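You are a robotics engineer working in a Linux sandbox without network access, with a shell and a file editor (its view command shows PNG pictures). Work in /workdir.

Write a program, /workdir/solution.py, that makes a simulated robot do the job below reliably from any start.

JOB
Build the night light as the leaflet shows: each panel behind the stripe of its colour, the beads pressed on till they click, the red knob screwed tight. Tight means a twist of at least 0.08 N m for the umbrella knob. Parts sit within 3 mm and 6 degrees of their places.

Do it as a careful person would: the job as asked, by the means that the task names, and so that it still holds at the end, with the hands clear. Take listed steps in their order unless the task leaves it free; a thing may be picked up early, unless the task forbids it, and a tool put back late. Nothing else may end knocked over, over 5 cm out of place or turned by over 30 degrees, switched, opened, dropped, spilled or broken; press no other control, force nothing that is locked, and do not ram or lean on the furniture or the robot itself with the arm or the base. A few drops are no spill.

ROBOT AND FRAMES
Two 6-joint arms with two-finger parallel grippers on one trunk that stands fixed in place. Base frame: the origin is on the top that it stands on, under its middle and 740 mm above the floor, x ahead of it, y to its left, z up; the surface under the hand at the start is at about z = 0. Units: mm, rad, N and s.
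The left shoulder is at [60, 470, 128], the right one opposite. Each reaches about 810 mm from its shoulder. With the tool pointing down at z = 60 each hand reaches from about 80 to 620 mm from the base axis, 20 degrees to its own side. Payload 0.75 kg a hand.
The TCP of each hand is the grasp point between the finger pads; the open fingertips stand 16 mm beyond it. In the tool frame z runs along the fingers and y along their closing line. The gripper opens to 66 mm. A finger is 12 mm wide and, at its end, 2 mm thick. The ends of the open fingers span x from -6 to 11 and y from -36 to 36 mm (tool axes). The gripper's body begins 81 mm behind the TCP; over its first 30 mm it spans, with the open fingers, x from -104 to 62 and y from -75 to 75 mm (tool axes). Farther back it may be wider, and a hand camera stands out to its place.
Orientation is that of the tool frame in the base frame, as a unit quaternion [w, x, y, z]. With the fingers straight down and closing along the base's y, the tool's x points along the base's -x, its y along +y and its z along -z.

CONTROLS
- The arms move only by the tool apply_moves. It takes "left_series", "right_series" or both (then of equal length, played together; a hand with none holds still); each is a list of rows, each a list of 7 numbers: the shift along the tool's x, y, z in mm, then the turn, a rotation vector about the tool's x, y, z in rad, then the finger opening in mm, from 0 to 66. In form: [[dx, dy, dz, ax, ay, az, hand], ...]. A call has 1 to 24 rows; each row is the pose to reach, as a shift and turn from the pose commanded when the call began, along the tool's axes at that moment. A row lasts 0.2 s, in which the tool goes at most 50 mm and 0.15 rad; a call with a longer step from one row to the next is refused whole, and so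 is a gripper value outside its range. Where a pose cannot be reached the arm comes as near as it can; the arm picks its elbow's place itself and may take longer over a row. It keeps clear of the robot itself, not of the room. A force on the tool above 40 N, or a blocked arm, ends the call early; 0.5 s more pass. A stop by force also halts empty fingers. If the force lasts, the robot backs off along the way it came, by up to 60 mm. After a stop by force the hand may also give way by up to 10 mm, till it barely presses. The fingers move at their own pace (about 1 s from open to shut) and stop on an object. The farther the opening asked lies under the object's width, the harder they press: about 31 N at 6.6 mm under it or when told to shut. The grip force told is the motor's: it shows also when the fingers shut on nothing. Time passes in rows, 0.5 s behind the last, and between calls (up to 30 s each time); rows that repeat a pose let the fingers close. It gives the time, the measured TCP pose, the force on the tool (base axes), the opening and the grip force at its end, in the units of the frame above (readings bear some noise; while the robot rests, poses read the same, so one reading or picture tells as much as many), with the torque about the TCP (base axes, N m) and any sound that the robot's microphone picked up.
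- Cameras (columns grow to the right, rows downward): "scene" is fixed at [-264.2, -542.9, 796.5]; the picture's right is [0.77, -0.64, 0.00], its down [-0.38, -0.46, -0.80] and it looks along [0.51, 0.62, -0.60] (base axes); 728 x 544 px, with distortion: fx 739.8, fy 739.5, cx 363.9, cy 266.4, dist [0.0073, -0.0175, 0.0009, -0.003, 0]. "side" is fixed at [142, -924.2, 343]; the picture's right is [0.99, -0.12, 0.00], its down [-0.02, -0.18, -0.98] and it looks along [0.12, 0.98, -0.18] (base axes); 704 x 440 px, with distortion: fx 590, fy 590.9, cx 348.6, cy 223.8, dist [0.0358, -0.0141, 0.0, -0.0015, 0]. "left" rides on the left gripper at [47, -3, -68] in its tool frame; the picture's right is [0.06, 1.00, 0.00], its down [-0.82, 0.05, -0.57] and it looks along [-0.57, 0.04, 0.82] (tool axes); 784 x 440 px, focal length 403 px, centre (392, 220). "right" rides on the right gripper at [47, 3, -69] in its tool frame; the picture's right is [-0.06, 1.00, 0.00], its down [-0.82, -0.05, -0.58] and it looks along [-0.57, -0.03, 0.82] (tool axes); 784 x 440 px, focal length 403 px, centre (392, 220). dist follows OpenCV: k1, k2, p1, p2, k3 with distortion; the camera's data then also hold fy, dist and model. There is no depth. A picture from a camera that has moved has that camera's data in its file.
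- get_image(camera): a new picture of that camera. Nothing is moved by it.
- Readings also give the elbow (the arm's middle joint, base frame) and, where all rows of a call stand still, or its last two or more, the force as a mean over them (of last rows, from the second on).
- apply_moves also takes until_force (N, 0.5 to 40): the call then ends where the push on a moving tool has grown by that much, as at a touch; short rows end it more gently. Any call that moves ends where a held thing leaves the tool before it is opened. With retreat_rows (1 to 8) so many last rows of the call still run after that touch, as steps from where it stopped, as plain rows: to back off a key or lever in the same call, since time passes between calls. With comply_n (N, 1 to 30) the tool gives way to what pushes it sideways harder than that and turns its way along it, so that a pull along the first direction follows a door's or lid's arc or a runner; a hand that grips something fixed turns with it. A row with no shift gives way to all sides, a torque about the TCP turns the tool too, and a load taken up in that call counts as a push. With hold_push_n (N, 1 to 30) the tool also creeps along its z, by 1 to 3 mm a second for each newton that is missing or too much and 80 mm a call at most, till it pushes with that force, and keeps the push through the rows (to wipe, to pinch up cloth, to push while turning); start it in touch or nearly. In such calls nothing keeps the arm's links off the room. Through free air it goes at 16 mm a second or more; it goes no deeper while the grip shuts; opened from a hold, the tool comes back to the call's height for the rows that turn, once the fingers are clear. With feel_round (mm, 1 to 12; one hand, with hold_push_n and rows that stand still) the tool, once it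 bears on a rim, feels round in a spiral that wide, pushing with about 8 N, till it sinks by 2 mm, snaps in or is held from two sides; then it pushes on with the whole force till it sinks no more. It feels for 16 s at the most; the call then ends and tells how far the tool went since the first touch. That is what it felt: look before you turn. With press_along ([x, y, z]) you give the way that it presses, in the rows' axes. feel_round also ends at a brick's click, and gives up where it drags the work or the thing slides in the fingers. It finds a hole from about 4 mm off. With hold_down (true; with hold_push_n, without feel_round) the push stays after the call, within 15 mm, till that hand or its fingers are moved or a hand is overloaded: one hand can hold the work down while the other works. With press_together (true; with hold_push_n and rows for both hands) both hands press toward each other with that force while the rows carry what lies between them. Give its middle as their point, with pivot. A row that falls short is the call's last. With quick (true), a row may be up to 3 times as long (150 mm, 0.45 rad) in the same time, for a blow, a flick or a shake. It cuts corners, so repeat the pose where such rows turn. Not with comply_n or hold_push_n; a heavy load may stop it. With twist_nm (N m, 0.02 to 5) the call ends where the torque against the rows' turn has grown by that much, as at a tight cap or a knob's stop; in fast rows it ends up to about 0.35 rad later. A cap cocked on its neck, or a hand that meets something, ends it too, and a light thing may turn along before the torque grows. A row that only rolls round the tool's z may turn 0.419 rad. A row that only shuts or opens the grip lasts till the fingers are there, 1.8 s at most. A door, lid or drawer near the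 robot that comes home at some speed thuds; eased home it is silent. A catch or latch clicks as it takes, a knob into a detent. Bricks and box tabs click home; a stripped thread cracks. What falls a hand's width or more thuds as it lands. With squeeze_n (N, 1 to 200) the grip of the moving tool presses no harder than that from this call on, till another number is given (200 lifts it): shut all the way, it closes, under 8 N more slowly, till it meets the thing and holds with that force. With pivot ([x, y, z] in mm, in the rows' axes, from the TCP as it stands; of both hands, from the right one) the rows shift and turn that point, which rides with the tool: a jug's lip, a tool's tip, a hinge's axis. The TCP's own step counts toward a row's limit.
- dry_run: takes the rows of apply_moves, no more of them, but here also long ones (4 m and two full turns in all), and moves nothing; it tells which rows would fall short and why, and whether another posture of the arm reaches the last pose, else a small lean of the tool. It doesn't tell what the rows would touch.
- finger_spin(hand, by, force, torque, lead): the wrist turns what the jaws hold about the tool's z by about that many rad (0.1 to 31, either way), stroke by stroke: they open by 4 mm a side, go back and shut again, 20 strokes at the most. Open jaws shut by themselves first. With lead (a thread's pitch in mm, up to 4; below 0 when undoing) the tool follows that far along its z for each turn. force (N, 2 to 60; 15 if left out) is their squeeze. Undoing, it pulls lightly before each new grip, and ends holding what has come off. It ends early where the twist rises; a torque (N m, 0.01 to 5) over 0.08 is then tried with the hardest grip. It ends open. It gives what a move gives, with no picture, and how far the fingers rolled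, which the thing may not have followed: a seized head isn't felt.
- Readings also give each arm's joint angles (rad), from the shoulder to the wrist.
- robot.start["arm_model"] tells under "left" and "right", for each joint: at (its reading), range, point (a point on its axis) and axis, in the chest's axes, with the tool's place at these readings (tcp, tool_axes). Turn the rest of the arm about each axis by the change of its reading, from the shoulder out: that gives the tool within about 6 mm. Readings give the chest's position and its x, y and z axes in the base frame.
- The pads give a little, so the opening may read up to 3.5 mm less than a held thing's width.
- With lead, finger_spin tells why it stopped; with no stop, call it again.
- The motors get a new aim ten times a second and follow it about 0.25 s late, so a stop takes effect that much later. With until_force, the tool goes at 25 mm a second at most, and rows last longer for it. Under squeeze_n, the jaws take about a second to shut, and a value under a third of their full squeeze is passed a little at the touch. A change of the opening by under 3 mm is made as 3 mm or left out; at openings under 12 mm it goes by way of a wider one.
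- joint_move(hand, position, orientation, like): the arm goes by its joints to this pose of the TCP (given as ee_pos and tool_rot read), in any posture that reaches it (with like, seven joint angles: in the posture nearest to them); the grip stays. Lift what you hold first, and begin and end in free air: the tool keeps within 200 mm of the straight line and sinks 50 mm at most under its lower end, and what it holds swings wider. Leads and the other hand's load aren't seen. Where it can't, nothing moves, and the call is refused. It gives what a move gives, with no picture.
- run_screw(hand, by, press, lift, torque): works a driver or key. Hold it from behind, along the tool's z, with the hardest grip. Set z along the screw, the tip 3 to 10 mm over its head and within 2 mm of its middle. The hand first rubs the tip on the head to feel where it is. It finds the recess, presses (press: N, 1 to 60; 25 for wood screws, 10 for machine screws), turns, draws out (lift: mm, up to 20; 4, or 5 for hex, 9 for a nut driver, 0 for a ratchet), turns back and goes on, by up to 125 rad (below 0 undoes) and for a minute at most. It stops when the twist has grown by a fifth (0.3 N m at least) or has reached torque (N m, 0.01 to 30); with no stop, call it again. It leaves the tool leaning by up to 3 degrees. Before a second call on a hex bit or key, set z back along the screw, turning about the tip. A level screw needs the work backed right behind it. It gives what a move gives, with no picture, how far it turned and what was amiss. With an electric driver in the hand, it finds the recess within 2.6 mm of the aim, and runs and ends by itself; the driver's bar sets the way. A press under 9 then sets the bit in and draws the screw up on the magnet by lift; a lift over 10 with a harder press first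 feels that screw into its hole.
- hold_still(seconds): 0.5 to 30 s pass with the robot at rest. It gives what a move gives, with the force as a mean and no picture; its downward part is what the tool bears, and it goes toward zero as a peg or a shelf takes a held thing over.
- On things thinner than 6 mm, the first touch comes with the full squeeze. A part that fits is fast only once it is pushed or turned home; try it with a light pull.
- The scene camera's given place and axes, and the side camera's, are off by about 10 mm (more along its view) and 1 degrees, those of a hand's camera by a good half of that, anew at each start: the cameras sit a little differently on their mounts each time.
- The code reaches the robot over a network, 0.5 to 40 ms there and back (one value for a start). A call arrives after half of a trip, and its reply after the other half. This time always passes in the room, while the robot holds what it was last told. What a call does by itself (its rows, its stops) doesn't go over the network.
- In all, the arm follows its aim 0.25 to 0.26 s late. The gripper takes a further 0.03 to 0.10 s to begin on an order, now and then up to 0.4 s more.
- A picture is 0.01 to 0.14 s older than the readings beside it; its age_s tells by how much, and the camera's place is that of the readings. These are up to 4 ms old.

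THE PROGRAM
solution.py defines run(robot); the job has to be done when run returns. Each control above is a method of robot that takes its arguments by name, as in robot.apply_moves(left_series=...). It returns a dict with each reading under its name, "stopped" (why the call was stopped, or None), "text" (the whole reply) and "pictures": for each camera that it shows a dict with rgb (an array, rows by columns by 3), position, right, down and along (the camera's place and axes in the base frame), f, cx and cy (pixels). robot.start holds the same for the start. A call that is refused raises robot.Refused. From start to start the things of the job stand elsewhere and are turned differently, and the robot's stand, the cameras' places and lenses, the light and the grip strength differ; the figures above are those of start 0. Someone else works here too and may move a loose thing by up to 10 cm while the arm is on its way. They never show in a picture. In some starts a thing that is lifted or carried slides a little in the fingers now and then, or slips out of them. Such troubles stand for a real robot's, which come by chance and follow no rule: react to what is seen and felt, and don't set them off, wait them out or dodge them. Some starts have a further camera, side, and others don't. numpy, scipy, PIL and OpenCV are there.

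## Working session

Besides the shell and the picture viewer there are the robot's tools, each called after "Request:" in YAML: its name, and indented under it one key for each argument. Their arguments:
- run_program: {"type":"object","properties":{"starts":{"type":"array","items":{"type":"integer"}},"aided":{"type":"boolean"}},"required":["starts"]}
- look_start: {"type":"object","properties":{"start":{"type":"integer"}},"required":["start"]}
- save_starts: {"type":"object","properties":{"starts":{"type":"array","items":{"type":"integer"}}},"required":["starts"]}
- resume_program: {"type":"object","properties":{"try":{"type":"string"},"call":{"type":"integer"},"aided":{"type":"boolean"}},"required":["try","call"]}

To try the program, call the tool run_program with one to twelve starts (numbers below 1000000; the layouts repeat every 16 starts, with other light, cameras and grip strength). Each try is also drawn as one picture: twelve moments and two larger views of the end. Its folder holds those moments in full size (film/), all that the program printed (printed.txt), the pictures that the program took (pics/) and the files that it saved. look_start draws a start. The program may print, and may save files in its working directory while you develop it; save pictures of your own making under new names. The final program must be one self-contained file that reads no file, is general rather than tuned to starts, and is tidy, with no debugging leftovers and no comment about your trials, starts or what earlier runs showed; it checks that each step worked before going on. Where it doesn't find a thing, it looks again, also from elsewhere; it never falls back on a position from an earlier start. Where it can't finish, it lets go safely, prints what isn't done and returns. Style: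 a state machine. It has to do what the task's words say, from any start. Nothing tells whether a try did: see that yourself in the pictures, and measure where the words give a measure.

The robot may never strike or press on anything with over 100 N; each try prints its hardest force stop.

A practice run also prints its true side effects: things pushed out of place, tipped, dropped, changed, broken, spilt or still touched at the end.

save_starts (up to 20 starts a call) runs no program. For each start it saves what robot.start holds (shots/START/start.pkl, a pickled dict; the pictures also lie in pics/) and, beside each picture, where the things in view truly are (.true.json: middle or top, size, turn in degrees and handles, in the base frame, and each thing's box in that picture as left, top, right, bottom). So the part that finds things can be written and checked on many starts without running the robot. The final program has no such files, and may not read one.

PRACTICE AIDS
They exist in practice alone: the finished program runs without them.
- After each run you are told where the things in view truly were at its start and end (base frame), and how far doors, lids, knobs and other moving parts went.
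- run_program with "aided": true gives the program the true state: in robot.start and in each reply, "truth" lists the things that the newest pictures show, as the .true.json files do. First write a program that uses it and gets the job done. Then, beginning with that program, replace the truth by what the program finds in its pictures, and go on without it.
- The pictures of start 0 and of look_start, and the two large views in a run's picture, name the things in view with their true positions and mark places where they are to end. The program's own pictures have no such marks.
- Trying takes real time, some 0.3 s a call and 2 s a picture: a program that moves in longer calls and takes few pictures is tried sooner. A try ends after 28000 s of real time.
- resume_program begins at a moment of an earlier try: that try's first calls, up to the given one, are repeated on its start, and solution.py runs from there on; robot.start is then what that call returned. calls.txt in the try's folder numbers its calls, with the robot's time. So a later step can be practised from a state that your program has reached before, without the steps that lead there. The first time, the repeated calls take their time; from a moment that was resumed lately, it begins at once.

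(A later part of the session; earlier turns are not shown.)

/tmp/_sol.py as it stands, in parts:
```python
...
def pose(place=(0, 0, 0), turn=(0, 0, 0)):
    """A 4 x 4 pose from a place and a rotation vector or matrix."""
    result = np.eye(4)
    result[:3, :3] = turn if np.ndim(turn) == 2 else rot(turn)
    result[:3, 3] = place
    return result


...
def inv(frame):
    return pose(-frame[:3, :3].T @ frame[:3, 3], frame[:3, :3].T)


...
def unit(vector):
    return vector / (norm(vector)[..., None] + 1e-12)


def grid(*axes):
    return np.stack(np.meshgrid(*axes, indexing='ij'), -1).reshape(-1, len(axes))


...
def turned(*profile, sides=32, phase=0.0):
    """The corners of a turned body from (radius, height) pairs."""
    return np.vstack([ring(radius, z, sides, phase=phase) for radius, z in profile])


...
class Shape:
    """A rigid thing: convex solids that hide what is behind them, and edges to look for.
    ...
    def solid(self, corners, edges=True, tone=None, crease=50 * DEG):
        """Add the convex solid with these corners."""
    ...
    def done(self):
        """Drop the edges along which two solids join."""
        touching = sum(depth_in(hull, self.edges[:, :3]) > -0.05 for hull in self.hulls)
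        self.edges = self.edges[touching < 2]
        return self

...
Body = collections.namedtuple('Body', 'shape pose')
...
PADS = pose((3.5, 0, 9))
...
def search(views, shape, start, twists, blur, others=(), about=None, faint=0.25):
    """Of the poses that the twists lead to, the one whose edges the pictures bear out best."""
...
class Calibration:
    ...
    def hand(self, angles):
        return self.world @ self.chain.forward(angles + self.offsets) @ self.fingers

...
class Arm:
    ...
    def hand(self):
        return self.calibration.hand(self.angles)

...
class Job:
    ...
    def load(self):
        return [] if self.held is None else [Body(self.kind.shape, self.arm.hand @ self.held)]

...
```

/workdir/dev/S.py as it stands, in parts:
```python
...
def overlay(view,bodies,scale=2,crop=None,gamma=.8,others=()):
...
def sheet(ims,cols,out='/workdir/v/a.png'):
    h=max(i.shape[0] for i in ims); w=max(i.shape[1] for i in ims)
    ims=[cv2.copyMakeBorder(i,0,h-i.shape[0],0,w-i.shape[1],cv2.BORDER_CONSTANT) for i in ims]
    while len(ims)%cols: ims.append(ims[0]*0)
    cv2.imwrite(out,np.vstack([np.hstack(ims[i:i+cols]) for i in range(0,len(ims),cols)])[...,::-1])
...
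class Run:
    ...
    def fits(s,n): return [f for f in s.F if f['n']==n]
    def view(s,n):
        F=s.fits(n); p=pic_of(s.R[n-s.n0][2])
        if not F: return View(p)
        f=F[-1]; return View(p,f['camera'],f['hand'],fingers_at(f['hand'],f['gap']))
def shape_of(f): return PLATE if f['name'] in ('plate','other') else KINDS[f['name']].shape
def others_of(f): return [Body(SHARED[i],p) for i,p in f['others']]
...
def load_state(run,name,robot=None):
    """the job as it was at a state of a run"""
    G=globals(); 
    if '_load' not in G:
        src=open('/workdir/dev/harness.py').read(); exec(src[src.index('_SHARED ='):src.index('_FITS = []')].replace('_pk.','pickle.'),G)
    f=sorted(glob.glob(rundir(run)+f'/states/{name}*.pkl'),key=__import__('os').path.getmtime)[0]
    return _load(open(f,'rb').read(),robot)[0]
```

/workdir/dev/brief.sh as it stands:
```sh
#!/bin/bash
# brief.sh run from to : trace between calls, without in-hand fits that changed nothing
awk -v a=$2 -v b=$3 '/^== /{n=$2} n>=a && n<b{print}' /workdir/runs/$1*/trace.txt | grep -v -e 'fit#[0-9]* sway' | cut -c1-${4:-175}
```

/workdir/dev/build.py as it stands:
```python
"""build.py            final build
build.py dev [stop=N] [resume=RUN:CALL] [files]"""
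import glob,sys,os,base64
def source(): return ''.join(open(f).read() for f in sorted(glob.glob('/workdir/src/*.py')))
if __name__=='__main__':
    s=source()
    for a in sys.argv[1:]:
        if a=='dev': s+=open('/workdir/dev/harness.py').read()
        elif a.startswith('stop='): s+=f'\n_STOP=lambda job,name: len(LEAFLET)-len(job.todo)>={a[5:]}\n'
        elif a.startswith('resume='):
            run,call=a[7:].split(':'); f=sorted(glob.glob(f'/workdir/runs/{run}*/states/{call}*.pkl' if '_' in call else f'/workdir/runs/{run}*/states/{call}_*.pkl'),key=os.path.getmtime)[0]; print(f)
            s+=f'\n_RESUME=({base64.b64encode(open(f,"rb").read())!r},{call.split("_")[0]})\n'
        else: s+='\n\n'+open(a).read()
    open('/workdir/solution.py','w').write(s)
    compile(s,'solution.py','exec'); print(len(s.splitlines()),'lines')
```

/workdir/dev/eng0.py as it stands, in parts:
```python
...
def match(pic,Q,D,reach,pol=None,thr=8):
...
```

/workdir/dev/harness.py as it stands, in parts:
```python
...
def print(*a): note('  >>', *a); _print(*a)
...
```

View /workdir/v/a.png

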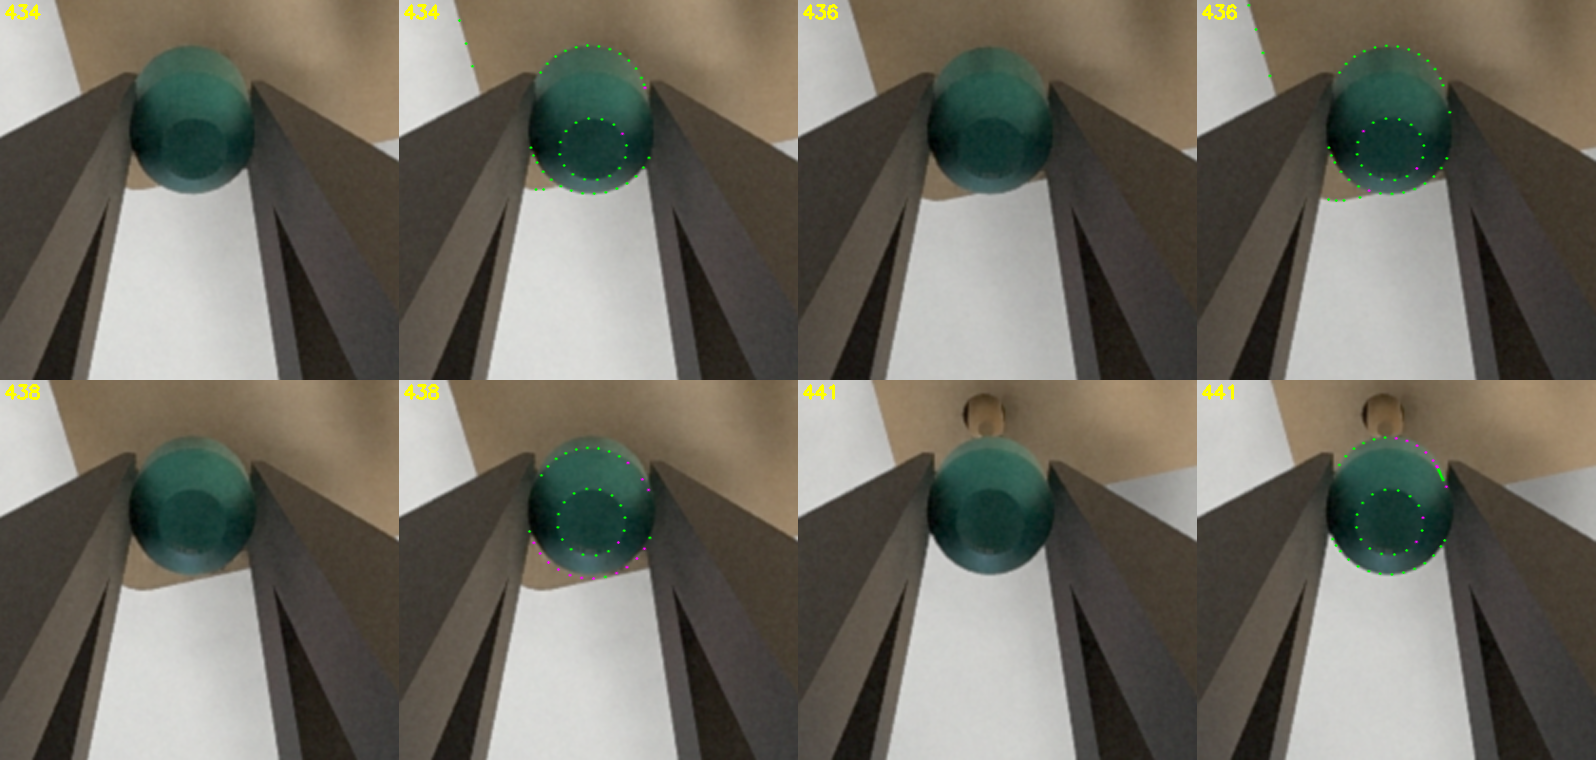

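```bash
cd /workdir/dev && cat harness.py && sed -n 1,200p ../src/47_motion.py | sed -n '/def move/,/def follow/p'
```

```text
# ======================= development harness =======================
import pickle as _pk, os as _os, time as _tm, zlib as _zl, base64 as _b64, sys as _sys, traceback as _tb
np.set_printoptions(precision=2, suppress=True, linewidth=200)
_RESUME = None
_STOP = None
_LOG = []
def note(*a):
    line = ' '.join(str(x) for x in a); _LOG.append(line)
    with open('trace.txt', 'a') as f: f.write(line + '\n')
_print = print
def print(*a): note('  >>', *a); _print(*a)
class Rec:
    def __init__(s, robot):
        s._r = robot; s.start = robot.start; s.Refused = robot.Refused; s.n = 0
        s.f = open('rec.pkl', 'wb'); s._put(('start', {}, robot.start))
    def _put(s, item):
        _pk.dump(item, s.f); s.f.flush()
    def __getattr__(s, name):
        fn = getattr(s._r, name)
        def call(**kw):
            s.n += 1
            try: r = fn(**kw)
            except s.Refused as e:
                s._put((name, kw, ('refused', str(e)))); note('REFUSED', s.n, e); raise
            if name == 'get_image': s._put((name, kw, {**r, 'pictures': {c: {**p, 'rgb': None} for c, p in r['pictures'].items()}}))
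            else:
                s._put((name, kw, r)); p = prose(r)
                if r['stopped'] or p or name not in ('apply_moves', 'joint_move') or len(kw) > 1 and name == 'apply_moves': note('  !!', s.n, name, r['stopped'], p)
            return r
        return call
def prose(r): return ' | '.join(l for l in r['text'].splitlines() if not l.startswith(('left_', 'right_', 'chest', 'time_s', 'left joints', 'right joints')))
def six(t): return (np.r_[t[:3], t[3:] / DEG]).round(2)
def _name(shape):
    for k in (POST, *PANELS, LIGHT, ROOF, BEAD, KNOB):
        if k.shape is shape: return k.name
    return 'plate' if shape is PLATE else 'other'
_SHARED = [PLATE, JIG, TRUNK, ARM_FOOT] + [x for k in (POST, *PANELS, LIGHT, ROOF, BEAD, KNOB) for x in (k, k.shape, k.rack) if x is not None]
_CLASSES = {c.__name__: c for c in (Job, Arm, Bench, Part, Chain, Calibration, Friction, Body, Fit)}
def _dump(job, state, robot):
    import io
    class P(_pk.Pickler):
        def persistent_id(s, o):
            if o is robot: return ('robot',)
            if isinstance(o, View): return ('none',)
            if isinstance(o, type) and o.__name__ in _CLASSES: return ('class', o.__name__)
            if isinstance(o, dict) and 'text' in o and 'stopped' in o and 'pictures' in o: return ('reply', {k: v for k, v in o.items() if k != 'pictures'})
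            for i, x in enumerate(_SHARED):
                if o is x: return ('shared', i)
        def reducer_override(s, o):
            if type(o) in (Body, Fit): return type(o), tuple(o)
            return NotImplemented
    b = io.BytesIO(); P(b, 2).dump((job, state)); return b.getvalue()
def _load(data, robot):
    import io
    class U(_pk.Unpickler):
        def persistent_load(s, p): return {'robot': lambda: robot, 'none': lambda: None, 'class': lambda: _CLASSES[p[1]], 'reply': lambda: p[1], 'shared': lambda: _SHARED[p[1]]}[p[0]]()
    return U(io.BytesIO(data)).load()
_FITS = []
def _instrument(robot, job):
    global fit
    plain = fit; look = Arm.look; follow = Arm.follow
    def fit(views, shape, start, spread, others=(), *a, **k):
        f = plain(views, shape, start, spread, others, *a, **k)
        if getattr(views[-1], 'n', None) and job.bench and _sys._getframe(2).f_code.co_name != 'discover':
            v = views[-1]; about = v.hand @ PADS if _sys._getframe(1).f_code.co_name in ('locate_held', 'sway') else start
            note(f'    fit#{v.n} {_sys._getframe(1).f_code.co_name} {_name(shape)} v{len(views)} s{f.share:.2f} n{f.count}', six(untwist(inv(about) @ f.pose @ inv(start) @ about)))
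            _FITS.append(dict(n=v.n, name=_name(shape), start=start, pose=f.pose, camera=v.camera, hand=v.hand, gap=job.arm.gap, others=[(_SHARED.index(b.shape), b.pose) for b in others if any(b.shape is x for x in _SHARED)]))
        return f
    def look2(s):
        v = look(s); v.n = robot.n; return v
    def follow2(s, *paths, **k):
        r = follow(s, *paths, **k)
        if job.bench:
            goal = paths[-1][-1]; e = np.r_[s.hand[:3, 3] - goal[:3, 3], untwist(s.hand @ inv(goal))[3:]]
            f = _sys._getframe(1)
            while f.f_code.co_name == 'move': f = f.f_back
            who = f.f_code.co_name
            note(f'  move#{robot.n} {who}{k.get("push") or ""} x{sum(map(len, paths))} to', goal[:3, 3].round(1), 'err', six(e), 'F', s.reading('contact_force'), 'gap', s.gap, *(('off', job.off_seat()) if job.held is not None and who not in ('take', 'get_clear') else ()))
        return r
    Arm.look = look2; Arm.follow = follow2
def run(robot):
    robot = Rec(robot); t0 = _tm.time()
    if _RESUME:
        job, name, robot.n = *_load(_b64.b64decode(_RESUME[0]), robot), _RESUME[1]; state = getattr(job, name); job.__dict__.setdefault('shunned', []); job.__dict__.setdefault('steps', 0)
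        for k, v in Job.__dict__.get('_defaults', {}).items(): job.__dict__.setdefault(k, v)
    else: job = Job(robot); state = job.start
    _instrument(robot, job); _os.makedirs('states', exist_ok=True)
    try:
        while state:
            note(f'== {robot.n} t={job.arm.reply["time_s"]:.0f} real={_tm.time()-t0:.0f} {state.__name__}', *((job.kind.name, job.todo[0][1]) if job.todo else ()))
            open(f'states/{robot.n}_{state.__name__}.pkl', 'wb').write(_dump(job, state.__name__, robot))
            if _STOP and _STOP(job, state.__name__): break
            was = state.__name__
            state = job.step(state) if hasattr(job, 'step') else state()
            if was == 'start' and job.bench:
                note('plate', job.bench.plate[:3, 3], yaw_of(job.bench.plate) / DEG, [(p.kind.name, None if p.pose is None else p.pose[:2, 3].round().tolist()) for p in job.bench.parts])
    except Exception:
        note(_tb.format_exc()); print(_tb.format_exc()[-600:])
    _pk.dump(_FITS, open('fits.pkl', 'wb'))
    print('left', len(job.todo), 'calls', robot.n, 'sim', job.arm.reply['time_s'], 'real', round(_tm.time() - t0))
    def move(self, *goals, stride=36.0, **how):
        starts = [self.hand, *goals]
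        return self.follow(*[self.way_to(start, goal, stride) for start, goal in zip(starts, goals)], **how)

    def follow(self, *paths, opening=None, push=0.0):
```

```bash
cd /workdir/dev && export OMP_NUM_THREADS=1 && cat > t66.py <<'EOF'
from S import *
import re,glob,os
rows=[]
for d in sorted(glob.glob('/workdir/runs/03[34]_*'))+sorted(glob.glob('/workdir/runs/031_*'))+sorted(glob.glob('/workdir/runs/028_*')):
    name=os.path.basename(d); L=open(d+'/trace.txt').read().splitlines(); seen=set()
    for i,l in enumerate(L):
        m=re.match(r'== (\d+) .* insert bead (\d)',l)
        if not m: continue
        job=load_state(name,f'{m[1]}_insert'); R=job.arm.hand[:3,:3]
        ax=unit(R[:,0]*[1,1,0]); ay=np.cross(-Z,ax)
        offs=[]
        for k in L[i+1:]:
            if k.startswith('=='): break
            mm=re.search(r'(lower_to\d*) .* F \[(.*?)\].* off \[(.*?)\]',k)
            if mm: o=np.array(mm[3].split(),float); offs.append((mm[1],o@ax,o@ay,o[2],float(mm[2].split()[2])))
        first=m[2] not in seen; seen.add(m[2])
        tilt=np.degrees(np.arcsin(R[2,0])); hl=job.held
        rows.append((name,int(m[1]),int(m[2]),first,tilt,offs,(inv(PADS)@hl)[:3,3],(job.arm.hand@hl)[:3,2]))
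import pickle; pickle.dump(rows,open('/tmp/beads.pkl','wb'))
F=[r for r in rows if r[3]]
st=[r for r in F if r[5][0][3]>8.8]; ok=[r for r in F if r[5][0][3]<=8.8]
print(len(F),'stuck',len(st))
for r in st: print(r[0],r[1],r[2],'tilt %.0f'%r[4],r[6].round(1),[(o[0][8:],round(o[1],2),round(o[2],2),round(o[3],1)) for o in r[5]])
A=np.array([r[5][0][1:] for r in ok]); print('ok first',A.mean(0),A.std(0))
A=np.array([r[5][-1][1:] for r in ok]); print('ok last',A.mean(0),A.std(0))
A=np.array([r[6] for r in ok]); print('held',A.mean(0),A.std(0))
print(np.unique(np.round([r[4] for r in F],-1),return_counts=True))
EOF
python3 t66.py
```

```text
188 stuck 6
033_start105 475 3 tilt -40 [8.  0.1 9.8] [('', np.float64(0.16), np.float64(-0.11), np.float64(9.6)), ('7', np.float64(0.92), np.float64(-0.85), np.float64(9.4))]
033_start107 494 3 tilt -30 [ 5.6  0.1 10.7] [('', np.float64(0.02), np.float64(0.49), np.float64(9.7)), ('7', np.float64(1.43), np.float64(0.78), np.float64(9.1))]
034_start109 434 2 tilt 10 [-2.1 -0.  12.3] [('', np.float64(-0.25), np.float64(0.05), np.float64(10.6)), ('7', np.float64(-0.64), np.float64(0.36), np.float64(9.1))]
034_start109 482 3 tilt -29 [ 5.1  0.1 11.5] [('', np.float64(-0.1), np.float64(-0.13), np.float64(9.6)), ('7', np.float64(1.98), np.float64(1.11), np.float64(5.8))]
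034_start116 495 3 tilt 30 [-7.1  0.  11. ] [('', np.float64(-0.53), np.float64(0.61), np.float64(9.6)), ('7', np.float64(-0.34), np.float64(0.21), np.float64(2.8)), ('', np.float64(0.22), np.float64(-0.26), np.float64(1.1)), ('', np.float64(-0.49), np.float64(-0.14), np.float64(1.1))]
034_start117 418 1 tilt 0 [ 0.2  0.1 11.5] [('', np.float64(-0.76), np.float64(0.17), np.float64(10.0)), ('7', np.float64(0.21), np.float64(-0.23), np.float64(7.8))]
ok first [0.01 0.04 7.1  2.69] [0.44 0.37 0.58 0.6 ]
ok last [-0.29  0.12  0.85  2.75] [0.44 0.41 0.33 2.82]
held [-0.55  0.04 12.27] [2.76 0.11 1.01]
(array([-40., -30.,  -0.,  10.,  20.,  30.]), array([  2,  15, 117,  23,  24,   7]))
```

```bash
cd /workdir/dev && sed -n '/def review/,/def splayed/p' ../keep/src_031/60_bench.py; sed -n '/def overlay/,/^def sheet/p' S.py; sed -n '/^class Run/,/^def /p' S.py
```

```text
    def review(self, view, kind, slot, load=()):
        """Bring all that is built up to date from what holds a part, if enough of that shows."""
        anchors = self.anchors(kind, slot)
        if kind in (BEAD, KNOB):
            frame, level, shape = anchors[0].pose, PLATE_TOP + ROOF.level, ROOF.shape
        else:
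            frame, level = self.plate, PLATE_TOP
            shape = joined([Body(PLATE, np.eye(4))] + [Body(POST.shape, inv(frame) @ post.pose) for post in anchors])
        others = [*self.bodies(*anchors), *load]
        start = upright((*frame[:2, 3], level), yaw_of(frame))
        start = search([view], shape, start, twist_grid(x=(2.4, 0.6), y=(2.4, 0.6)), 1.5, others)
        found = fit([view], shape, start, [1.5, 1.5, 0.8, 0.004, 0.004, 0.006], others, (5, 3, 2, 1.5))
        if found.share < 0.55 or found.count < 30:
            return
        change = twist(untwist(found.pose @ inv(frame)))
        self.plate = change @ self.plate
        for part in self.parts:
            if part.slot is not None:
                part.pose = change @ part.pose

    def splayed(self, view, panel):
def overlay(view,bodies,scale=2,crop=None,gamma=.8,others=()):
    im=(255*(np.clip(view.image,0,255)/255.)**gamma).astype('u1')
    x0=y0=0
    if crop is not None:
        x0,y0,x1,y1=[int(v) for v in crop]; p=600; im=cv2.copyMakeBorder(im,p,p,p,p,cv2.BORDER_CONSTANT)[max(y0+p,0):y1+p,max(x0+p,0):x1+p]
    im=cv2.resize(im,None,fx=scale,fy=scale,interpolation=cv2.INTER_CUBIC)
    for sh,fr,*o in bodies:
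        e=visible_edges(view,sh,fr,o[0] if o else others)
        if not len(e.points): continue
        tc=inv(view.camera)@fr; px=view.pixels(carry(tc,e.points)); t,hit=match_edges(view,e,tc,1.5); good=hit&(norm(t-px)<.8)
        for u,g in zip(px,good):
            c=((u-[x0,y0]+.5)*scale-.5); cv2.circle(im,(int(c[0]*16),int(c[1]*16)),16 if scale>2 else 12,(0,255,0) if g else (255,0,255),-1,cv2.LINE_AA,4)
    return im
def crop_at(view,p,half=60):
    u=view.project(np.asarray(p,float)); return (int(u[0])-half,int(u[1])-half,int(u[0])+half,int(u[1])+half)
def sheet(ims,cols,out='/workdir/v/a.png'):
class Run:
    def __init__(s,d):
        s.R=load_rec(d); s.F=pickle.load(open(rundir(d)+'/fits.pkl','rb')); s.n0=int(open(rundir(d)+'/trace.txt').readline().split()[1])
    def fits(s,n): return [f for f in s.F if f['n']==n]
    def view(s,n):
        F=s.fits(n); p=pic_of(s.R[n-s.n0][2])
        if not F: return View(p)
        f=F[-1]; return View(p,f['camera'],f['hand'],fingers_at(f['hand'],f['gap']))
def shape_of(f): return PLATE if f['name'] in ('plate','other') else KINDS[f['name']].shape
```

```bash
cd /workdir/dev && for a in "033_start105 469 480" "033_start107 488 499" "034_start109 476 487"; do set -- $a; echo $1; bash brief.sh $1 $2 $3 160 | awk '/locate_held/{l=$0;next}{if(l)print l; l=""; print}' | grep -v "^== " ; done
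```

```text
033_start105
  move#470 travel x17 to [333.8 148.4 161.2] err [-0.67  0.31 -0.56  0.11  0.22 -0.1 ] F [-2.6  3.7 -0.7] gap 14.9 off [-0.76  0.35 24.43]
    fit#472 locate_held bead v1 s0.94 n62 [-0.01 -0.04 -0.02 -0.06 -0.    0.24]
    fit#472 within roof v1 s1.00 n39 [ 0.15 -0.67  0.29 -0.07  0.11  0.05]
  move#473 line_up x2 to [334.5 148.6 155.2] err [-1.07  0.53 -0.21 -0.17 -0.08 -0.2 ] F [-0.2  0.4  3.3] gap 14.9 off [-1.05  0.46 18.8 ]
  move#474 line_up x2 to [334.5 148.6 149.7] err [-0.53  0.64  0.02 -0.12 -0.07 -0.04] F [0.  0.5 2.6] gap 14.9 off [-0.51  0.6  13.53]
    fit#475 locate_held bead v1 s1.00 n63 [ 0.    0.    0.07 -0.04  0.    0.21]
    fit#475 within roof v1 s1.00 n43 [ 0.26  0.39  0.27  0.    0.02 -0.  ]
  move#476 lower_to x2 to [334.1 148.9 143.1] err [-0.25  0.22  2.56 -0.39 -0.2   0.11] F [-1.2  3.2  6.4] gap 14.9 off [-0.17  0.08  9.59]
    fit#477 locate_held bead v1 s1.00 n62 [-0.   -0.01  0.05  0.    0.    0.18]
    fit#477 within roof v1 s1.00 n40 [-0.53 -0.52  0.33  0.06  0.05  0.05]
  move#478 lower_to7 x1 to [334.7 148.4 143.2] err [-1.23  0.44  2.34 -0.19 -0.09 -0.13] F [-2.1  1.7 10.3] gap 14.9 off [-1.2   0.36  9.35]
    fit#479 locate_held bead v1 s0.98 n63 [-0.03  0.01 -0.07  0.11 -0.01  0.11]
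    fit#479 within roof v1 s1.00 n43 [-0.13  0.47  0.43 -0.04 -0.03 -0.17]
  move#480 insert x2 to [333.7 148.5 155.2] err [-0.12  0.79 -1.29  0.13  0.04  0.01] F [ 0.1 -0.4 -4.3] gap 14.9 off [-0.46  1.18 17.7 ]
033_start107
  move#489 travel x14 to [337.5 139.8 161.5] err [ 0.13 -0.35 -1.26  0.26  0.19 -0.09] F [-2.8  4.1 -0.2] gap 14.8 off [ 0.06 -0.25 23.73]
    fit#491 locate_held bead v1 s0.92 n59 [-0.01  0.04 -0.03 -0.25  0.    0.01]
    fit#491 within roof v1 s0.96 n53 [ 0.29 -0.26  0.23 -0.1   0.12  0.13]
  move#492 line_up x1 to [337.8 140.2 155. ] err [-0.42  0.97  1.67 -0.18  0.17  0.04] F [-1.2 -0.2  1.8] gap 14.8 off [-0.49  0.9  20.67]
  move#493 line_up x3 to [337.8 140.2 149.5] err [ 0.05  0.82  0.45 -0.09  0.17  0.23] F [0.  0.3 3.1] gap 14.8 off [-0.01  0.79 13.95]
    fit#494 locate_held bead v1 s0.93 n59 [-0.   -0.    0.   -0.28 -0.    0.02]
    fit#494 within roof v1 s0.98 n42 [-0.46 -0.28  0.05 -0.04 -0.01 -0.01]
  move#495 lower_to x2 to [338.1 139.8 142.7] err [ 0.15  0.53  2.68 -0.25 -0.21 -0.16] F [ 0.5 -0.2  5.6] gap 14.8 off [0.23 0.43 9.69]
    fit#496 locate_held bead v1 s0.93 n59 [ 0.    0.   -0.01 -0.15  0.01 -0.06]
    fit#496 within roof v1 s1.00 n39 [-0.45 -0.69  0.2  -0.07 -0.01 -0.06]
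  move#497 lower_to7 x1 to [338.7 139.3 142.8] err [-0.9   1.43  2.1  -0.08 -0.15 -0.13] F [-2.2  2.5 10.8] gap 14.8 off [-0.85  1.39  9.11]
    fit#498 locate_held bead v1 s0.92 n59 [-0.02  0.03 -0.06  0.11  0.11 -0.2 ]
    fit#498 within roof v1 s0.98 n45 [ 0.45  0.59 -0.07  0.03 -0.08 -0.04]
  move#499 insert x2 to [338.1 140.2 154.4] err [ 0.03  0.86  0.44  0.13 -0.08  0.  ] F [ 0.9 -0.6 -4.3] gap 14.8 off [ 0.06  1.35 19.44]
034_start109
  move#477 travel x13 to [334.7 149.5 161. ] err [-0.68 -0.01 -1.53  0.41  0.14  0.27] F [-2.9  3.9 -0.5] gap 15.1 off [-0.73  0.15 23.46]
    fit#479 locate_held bead v1 s0.97 n60 [-0.16  0.    0.22 -0.18 -0.5   0.07]
    fit#479 within roof v1 s0.96 n55 [ 0.21 -0.16  0.69 -0.06  0.03 -0.04]
  move#480 line_up x1 to [334.7 149.8 155.8] err [-0.58  0.77 -0.13  0.11 -0.03  0.04] F [-0.1 -1.1  1.8] gap 15.1 off [-0.57  0.82 18.86]
  move#481 line_up x2 to [334.7 149.8 150.3] err [-0.36  1.05 -0.24  0.14  0.09 -0.01] F [-0.3  0.7  0.8] gap 15.1 off [-0.4   1.1  13.25]
    fit#482 locate_held bead v1 s0.98 n60 [-0.01  0.02  0.02 -0.01 -0.   -0.03]
    fit#482 within roof v1 s0.96 n48 [ 0.19  0.18  0.33 -0.    0.   -0.04]
  move#483 lower_to x2 to [334.5 150.  143.4] err [-0.05 -0.07  2.57 -0.24 -0.17  0.13] F [-0.5 -1.   6.1] gap 15.1 off [ 0.02 -0.16  9.58]
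    fit#484 locate_held bead v1 s0.98 n60 [-0.01 -0.02  0.02 -0.19  0.    0.08]
    fit#484 within roof v1 s0.83 n59 [-0.35  0.14  1.1  -0.07  0.05 -0.12]
    fit#484 within roof v1 s0.93 n58 [ 0.07  0.42  0.71 -0.07  0.01 -0.09]
  move#485 lower_to7 x1 to [334.8 149.2 143.8] err [-1.08  1.78 -1.16  0.45  0.22  0.13] F [-0.9  2.2  6.1] gap 15.5 off [-1.16  1.95  5.82]
    fit#486 locate_held bead v1 s0.69 n51 [ 0.06  0.07  0.06  0.12 -0.72 -0.01]
  >> bead, insert: the part has shifted in the fingers
  move#488 get_clear x3 to [333.  151.7 163.6] err [ 0.5   0.56 -1.42  0.12 -0.04  0.22] F [ 0.6 -1.  -4.7] gap 15.1
```

```bash
cd /workdir/dev && cat > t67.py <<'EOF'
from S import *
ims=[]
for a in sys.argv[1:]:
    name,n=a.split(':'); r=Run(name); n=int(n); v=r.view(n); last={}
    for f in r.fits(n): last[f['name']]=f
    B=[(shape_of(f),v.hand@inv(f['hand'])@f['pose'],[Body(b.shape,v.hand@inv(f['hand'])@b.pose) for b in others_of(f)]) for f in last.values()]
    roof=last['roof']['pose']
    for c in grid([-42,42],[-42,42]): B.append((Shape().solid(turned((3.05,6),(3.05,14),(1.4,17.1),sides=20)).done(),roof@pose((*c,0)),others_of(last['roof'])[-1:]))
    im=overlay(v,B,1.0,None,.7); cv2.putText(im,a,(4,18),0,.6,(255,255,0),2); ims.append(im)
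sheet(ims,2)
EOF
python3 t67.py 033_start105:472 033_start105:475 033_start107:491 033_start107:494 034_start109:479 034_start109:482
```

```text
(no output)
```

View /workdir/v/a.png

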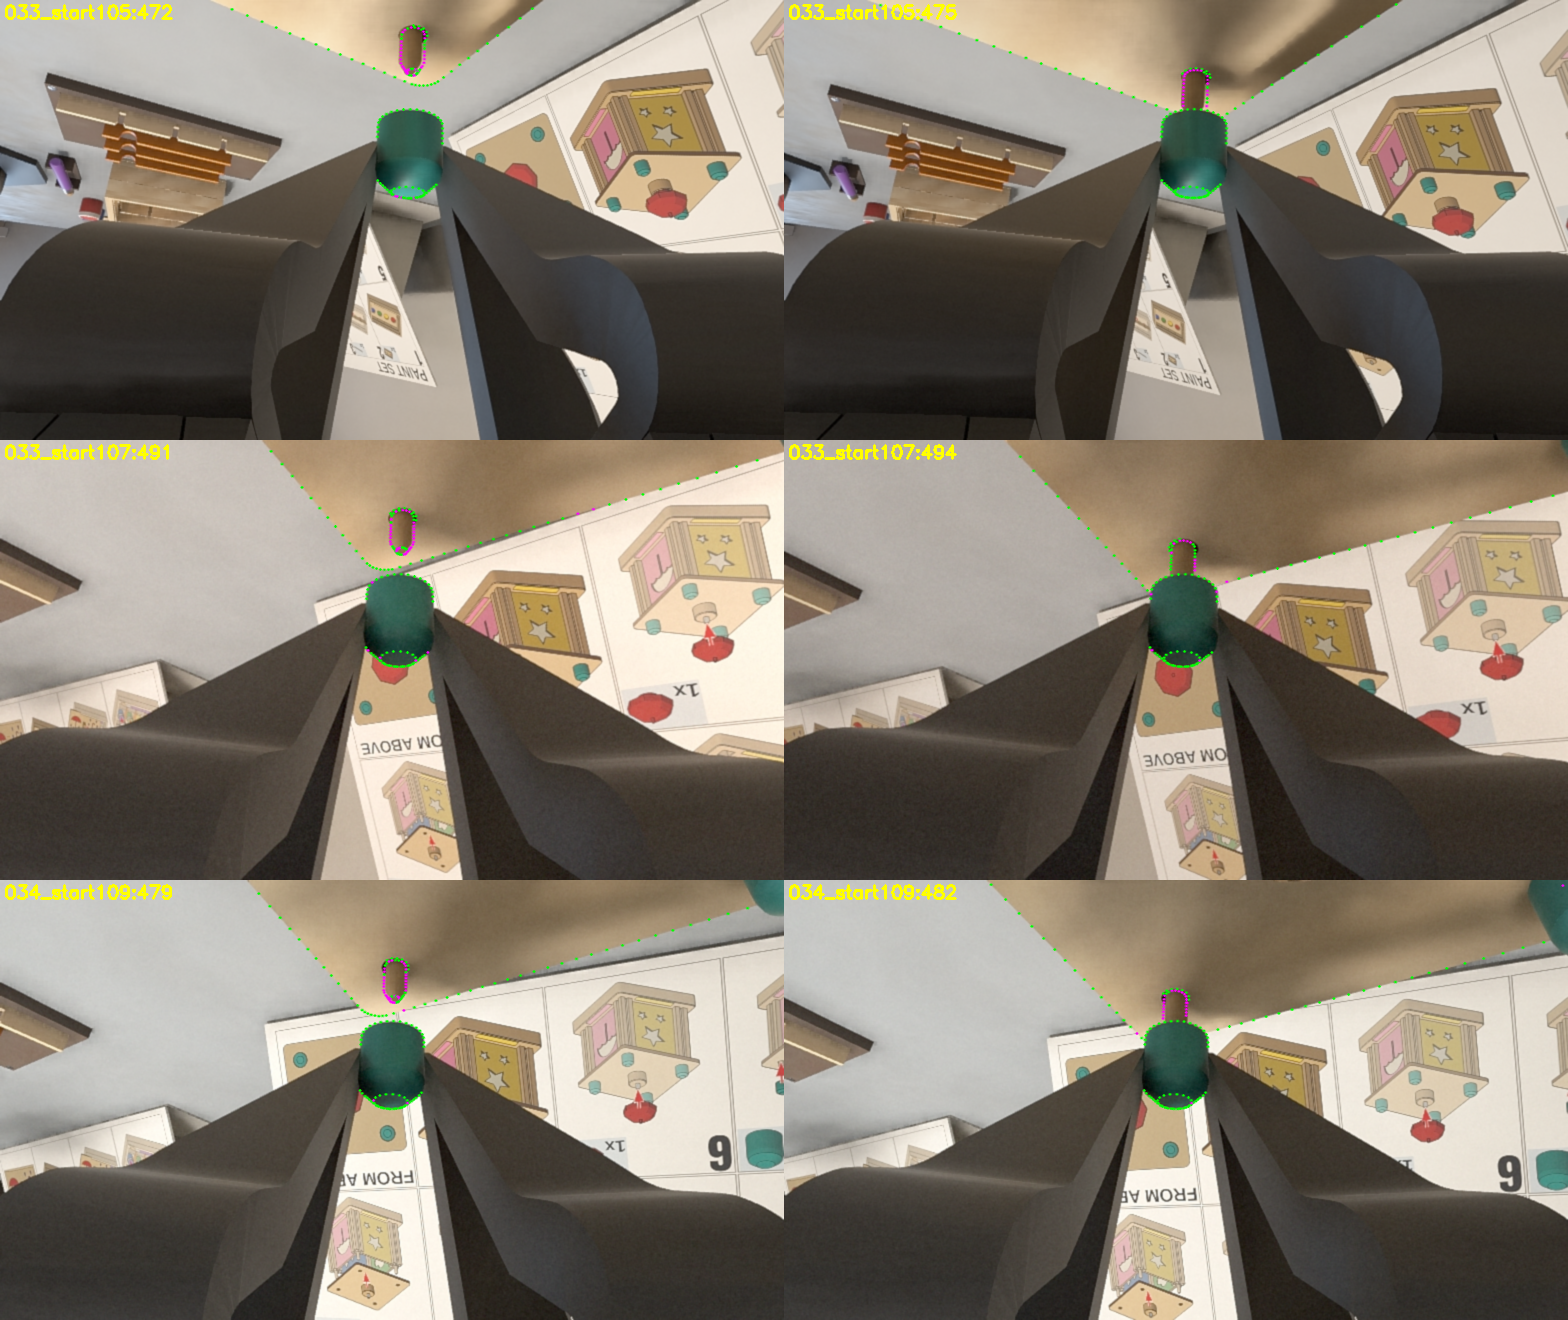

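```bash
cd /workdir/dev && python3 - <<'EOF'
import pickle,numpy as np
np.set_printoptions(precision=2,suppress=True)
rows=pickle.load(open('/tmp/beads.pkl','rb'))
F=[r for r in rows if r[3] and r[5][0][3]<=8.8 and len(r[5])>=3]
for lo,hi in((-45,-15),(-15,5),(5,15),(15,25),(25,45)):
    G=[r for r in F if lo<r[4]<=hi]
    for k in range(3):
        A=np.array([r[5][k][1:] for r in G]); print((lo,hi),len(G),k,A.mean(0),A.std(0))
for r in rows:
    if not r[3]: print(r[0],r[1],round(r[4]),[(o[0][8:],round(float(o[1]),2),round(float(o[2]),2),round(float(o[3]),1)) for o in r[5]])
EOF
sed -n '/def follow/,/def jump/p' ../src/47_motion.py
```

```text
(-45, -15) 14 0 [0.23 0.13 6.98 2.81] [0.51 0.42 0.4  0.59]
(-45, -15) 14 1 [0.19 0.25 1.07 2.94] [0.34 0.42 0.42 0.49]
(-45, -15) 14 2 [0.05 0.14 0.68 2.23] [0.51 0.39 0.31 1.7 ]
(-15, 5) 116 0 [-0.    0.04  7.16  2.77] [0.45 0.37 0.56 0.5 ]
(-15, 5) 116 1 [-0.06  0.04  1.42  3.47] [0.64 0.38 0.81 1.32]
(-15, 5) 116 2 [-0.34  0.12  0.94  2.84] [0.43 0.4  0.33 2.83]
(5, 15) 22 0 [0.03 0.03 6.89 2.55] [0.36 0.36 0.76 0.98]
(5, 15) 22 1 [ 0.04 -0.14  1.4   3.56] [0.37 0.53 0.73 1.28]
(5, 15) 22 2 [-0.04  0.14  0.86  2.44] [0.55 0.28 0.28 3.04]
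(15, 25) 24 0 [-0.12  0.02  7.04  2.42] [0.43 0.28 0.56 0.54]
(15, 25) 24 1 [-0.04 -0.08  1.3   3.17] [0.36 0.29 0.56 1.34]
(15, 25) 24 2 [-0.31  0.07  0.74  2.42] [0.35 0.44 0.4  2.68]
(25, 45) 6 0 [0.   0.01 7.03 2.35] [0.22 0.6  0.45 0.33]
(25, 45) 6 1 [-0.33  0.17  1.28  2.9 ] [0.32 0.27 0.24 1.71]
(25, 45) 6 2 [-0.54  0.35  0.77  2.27] [0.34 0.59 0.19 2.68]
033_start105 483 -40 [('', -0.23, -1.07, 7.1), ('', -0.06, -0.87, 0.5), ('', -0.24, 0.01, 0.7)]
033_start107 502 -30 [('', 0.0, 0.18, 7.1), ('', -0.07, -0.1, 1.1), ('', 0.38, -0.15, 0.5)]
034_start109 447 19 [('', -0.73, -0.16, 7.4), ('', -0.84, -0.01, 1.5), ('', -0.69, 0.43, 0.1)]
034_start109 498 -5 [('', 0.22, 0.07, 7.0), ('', -0.51, -0.26, 1.3), ('', -0.93, 0.92, 0.7)]
034_start117 431 12 [('', -0.9, 0.45, 6.4), ('', -0.72, 0.37, 0.5), ('', -0.65, 0.65, -0.1)]
    def follow(self, *paths, opening=None, push=0.0):
        """Go along the paths with the joints' sag and friction made up for, bearing down with push N."""
        self.opening = self.opening if opening is None else opening
        commands, angles = [], self.angles
        for path in paths:
            for hand in path:
                ahead = self.calibration.angles(hand, angles)
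                if ahead is None:
                    raise Trouble('a move leads out of reach')
                strain = self.GIVE * self.chain.torques(ahead, -Z * push)
                ways = np.clip((ahead + strain - angles) * len(path) / 0.0008, -1, 1)
                lag = self.friction.lag(self.chain.weight(ahead), ways) + strain
                commands += self.rows_to(commands[-1] if commands else self.command, self.chain.forward(ahead + lag))
                angles = ahead
        before = self.angles
        stopped = self.play(commands)
        if not (stopped or push):
            moved = (self.angles - before) * ways > 0.004
            self.friction.learn(self.chain.weight(angles), ways, angles + lag - self.angles, moved)
        return stopped

    @staticmethod
    def rows_to(start, end):
        step = untwist(inv(start) @ end)
        count = int(max(norm(step[:3]) / 49, norm(step[3:]) / 0.147)) + 1
        return [start @ twist(step * (k + 1) / count) for k in range(count)]

    def grip(self, opening):
        self.opening = opening
        self.play([self.command])

    def spin(self, turns, torque):
        """Turn what stands between the fingers along its thread; tells whether the twist rose to torque."""
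        self.take(self.robot.finger_spin(hand=self.side, by=2 * np.pi * turns, force=15, torque=torque,
                                         lead=float(np.copysign(PITCH, turns))))
        self.command, self.opening = self.told_pose(), min(self.gap, OPEN)
        return 'torque asked' in str(self.reply['stopped'])
```

```bash
cd /workdir/dev && python3 - <<'EOF'
import glob,re,collections
out=collections.defaultdict(list)
for d in sorted(glob.glob('/workdir/runs/03[134]_*')+glob.glob('/workdir/runs/028_*')):
    L=open(d+'/trace.txt').read().splitlines(); kind=None; last=None
    for i,l in enumerate(L):
        m=re.match(r'== (\d+) t=\d+ real=\d+ (\w+) ?(.*)',l)
        if m: kind=m[3][:-2]
        mm=re.search(r'(lower_to\d*) .* F \[(.*?)\].* off \[(.*?)\]',l)
        if mm:
            z=float(mm[3].split()[2])
            if mm[1]=='lower_to7':
                nxt=next(k for k in L[i+1:] if k.startswith('==') or k.startswith('  >>'))
                out[kind if 'panel' not in kind else 'panel'].append((last,z,'T' if '>>' in nxt else nxt.split()[4][:4]))
            last=z
for k,v in out.items(): print(k,len(v),sorted(v,reverse=True)[:28])
EOF
```

```text
post 65 [(10.23, 9.87, 'insp'), (10.17, 4.16, 'insp'), (10.09, 4.64, 'insp'), (10.05, 9.89, 'insp'), (10.01, 9.82, 'insp'), (9.86, 4.48, 'insp'), (9.78, 6.98, 'insp'), (9.74, 5.33, 'insp'), (9.7, 6.17, 'insp'), (9.69, 9.71, 'insp'), (9.69, 3.63, 'insp'), (9.67, 4.1, 'insp'), (9.66, 5.56, 'insp'), (9.61, 5.44, 'insp'), (9.61, 4.86, 'insp'), (9.61, 4.31, 'insp'), (9.6, 9.58, 'insp'), (9.6, 6.07, 'insp'), (9.59, 6.32, 'insp'), (9.59, 5.65, 'insp'), (9.57, -0.73, 'insp'), (9.55, 5.46, 'insp'), (9.55, 5.35, 'insp'), (9.54, 6.2, 'insp'), (9.5, 3.98, 'insp'), (9.49, 6.85, 'insp'), (9.49, 6.03, 'insp'), (9.49, 4.6, 'insp')]
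panel 66 [(101.89, 100.62, 'T'), (98.2, 98.06, 'line'), (98.07, 97.83, 'line'), (97.78, 97.36, 'line'), (97.73, 95.58, 'T'), (97.42, 97.27, 'line'), (90.08, 89.9, 'line'), (87.88, 81.35, 'insp'), (87.6, 81.56, 'insp'), (86.97, 81.38, 'insp'), (86.45, 82.14, 'insp'), (86.44, 80.93, 'insp'), (81.45, 76.55, 'insp'), (81.03, 77.33, 'insp'), (80.58, 76.26, 'insp'), (80.45, 76.08, 'insp'), (71.85, 67.38, 'insp'), (71.36, 66.01, 'insp'), (71.15, 67.82, 'insp'), (70.79, 66.71, 'insp'), (70.33, 67.3, 'line'), (41.14, 36.24, 'insp'), (40.8, 35.64, 'line'), (40.74, 37.36, 'insp'), (40.71, 39.21, 'insp'), (40.45, 37.23, 'insp'), (19.22, 19.16, 'line'), (19.15, 19.14, 'line')]
light 8 [(10.1, 4.89, 'insp'), (9.49, 4.92, 'insp'), (9.14, 4.56, 'insp'), (9.05, 5.19, 'insp'), (8.94, 4.67, 'insp'), (8.47, 4.55, 'insp'), (3.17, -0.61, 'insp'), (2.56, -1.38, 'insp')]
roof 4 [(8.42, 2.21, 'insp'), (8.31, 3.78, 'insp'), (6.79, 2.84, 'insp'), (1.07, 0.9, 'insp')]
knob 16 [(8.03, 7.74, 'line'), (7.96, 7.07, 'line'), (7.86, 7.82, 'line'), (7.77, 4.93, 'scre'), (7.76, 7.49, 'line'), (7.76, 4.84, 'scre'), (7.7, 5.1, 'scre'), (7.68, 7.43, 'line'), (7.66, 7.22, 'line'), (7.62, 7.75, 'line'), (7.59, 7.46, 'line'), (7.54, 4.73, 'scre'), (7.51, 4.62, 'scre'), (7.49, 4.82, 'scre'), (7.46, 4.96, 'T'), (7.36, 4.92, 'scre')]
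bead 18 [(10.65, 9.08, 'T'), (10.02, 7.83, 'T'), (9.69, 9.11, 'line'), (9.62, 2.75, 'insp'), (9.59, 9.35, 'line'), (9.58, 5.82, 'T'), (8.73, 1.82, 'insp'), (8.49, 3.53, 'insp'), (8.47, 5.06, 'insp'), (8.22, 2.27, 'insp'), (8.16, 3.7, 'insp'), (8.15, 3.06, 'insp'), (8.03, 4.44, 'insp'), (8.0, 3.04, 'insp'), (7.98, 4.05, 'insp'), (7.85, 4.03, 'insp'), (7.84, 4.01, 'insp'), (7.68, 4.44, 'insp')]
```

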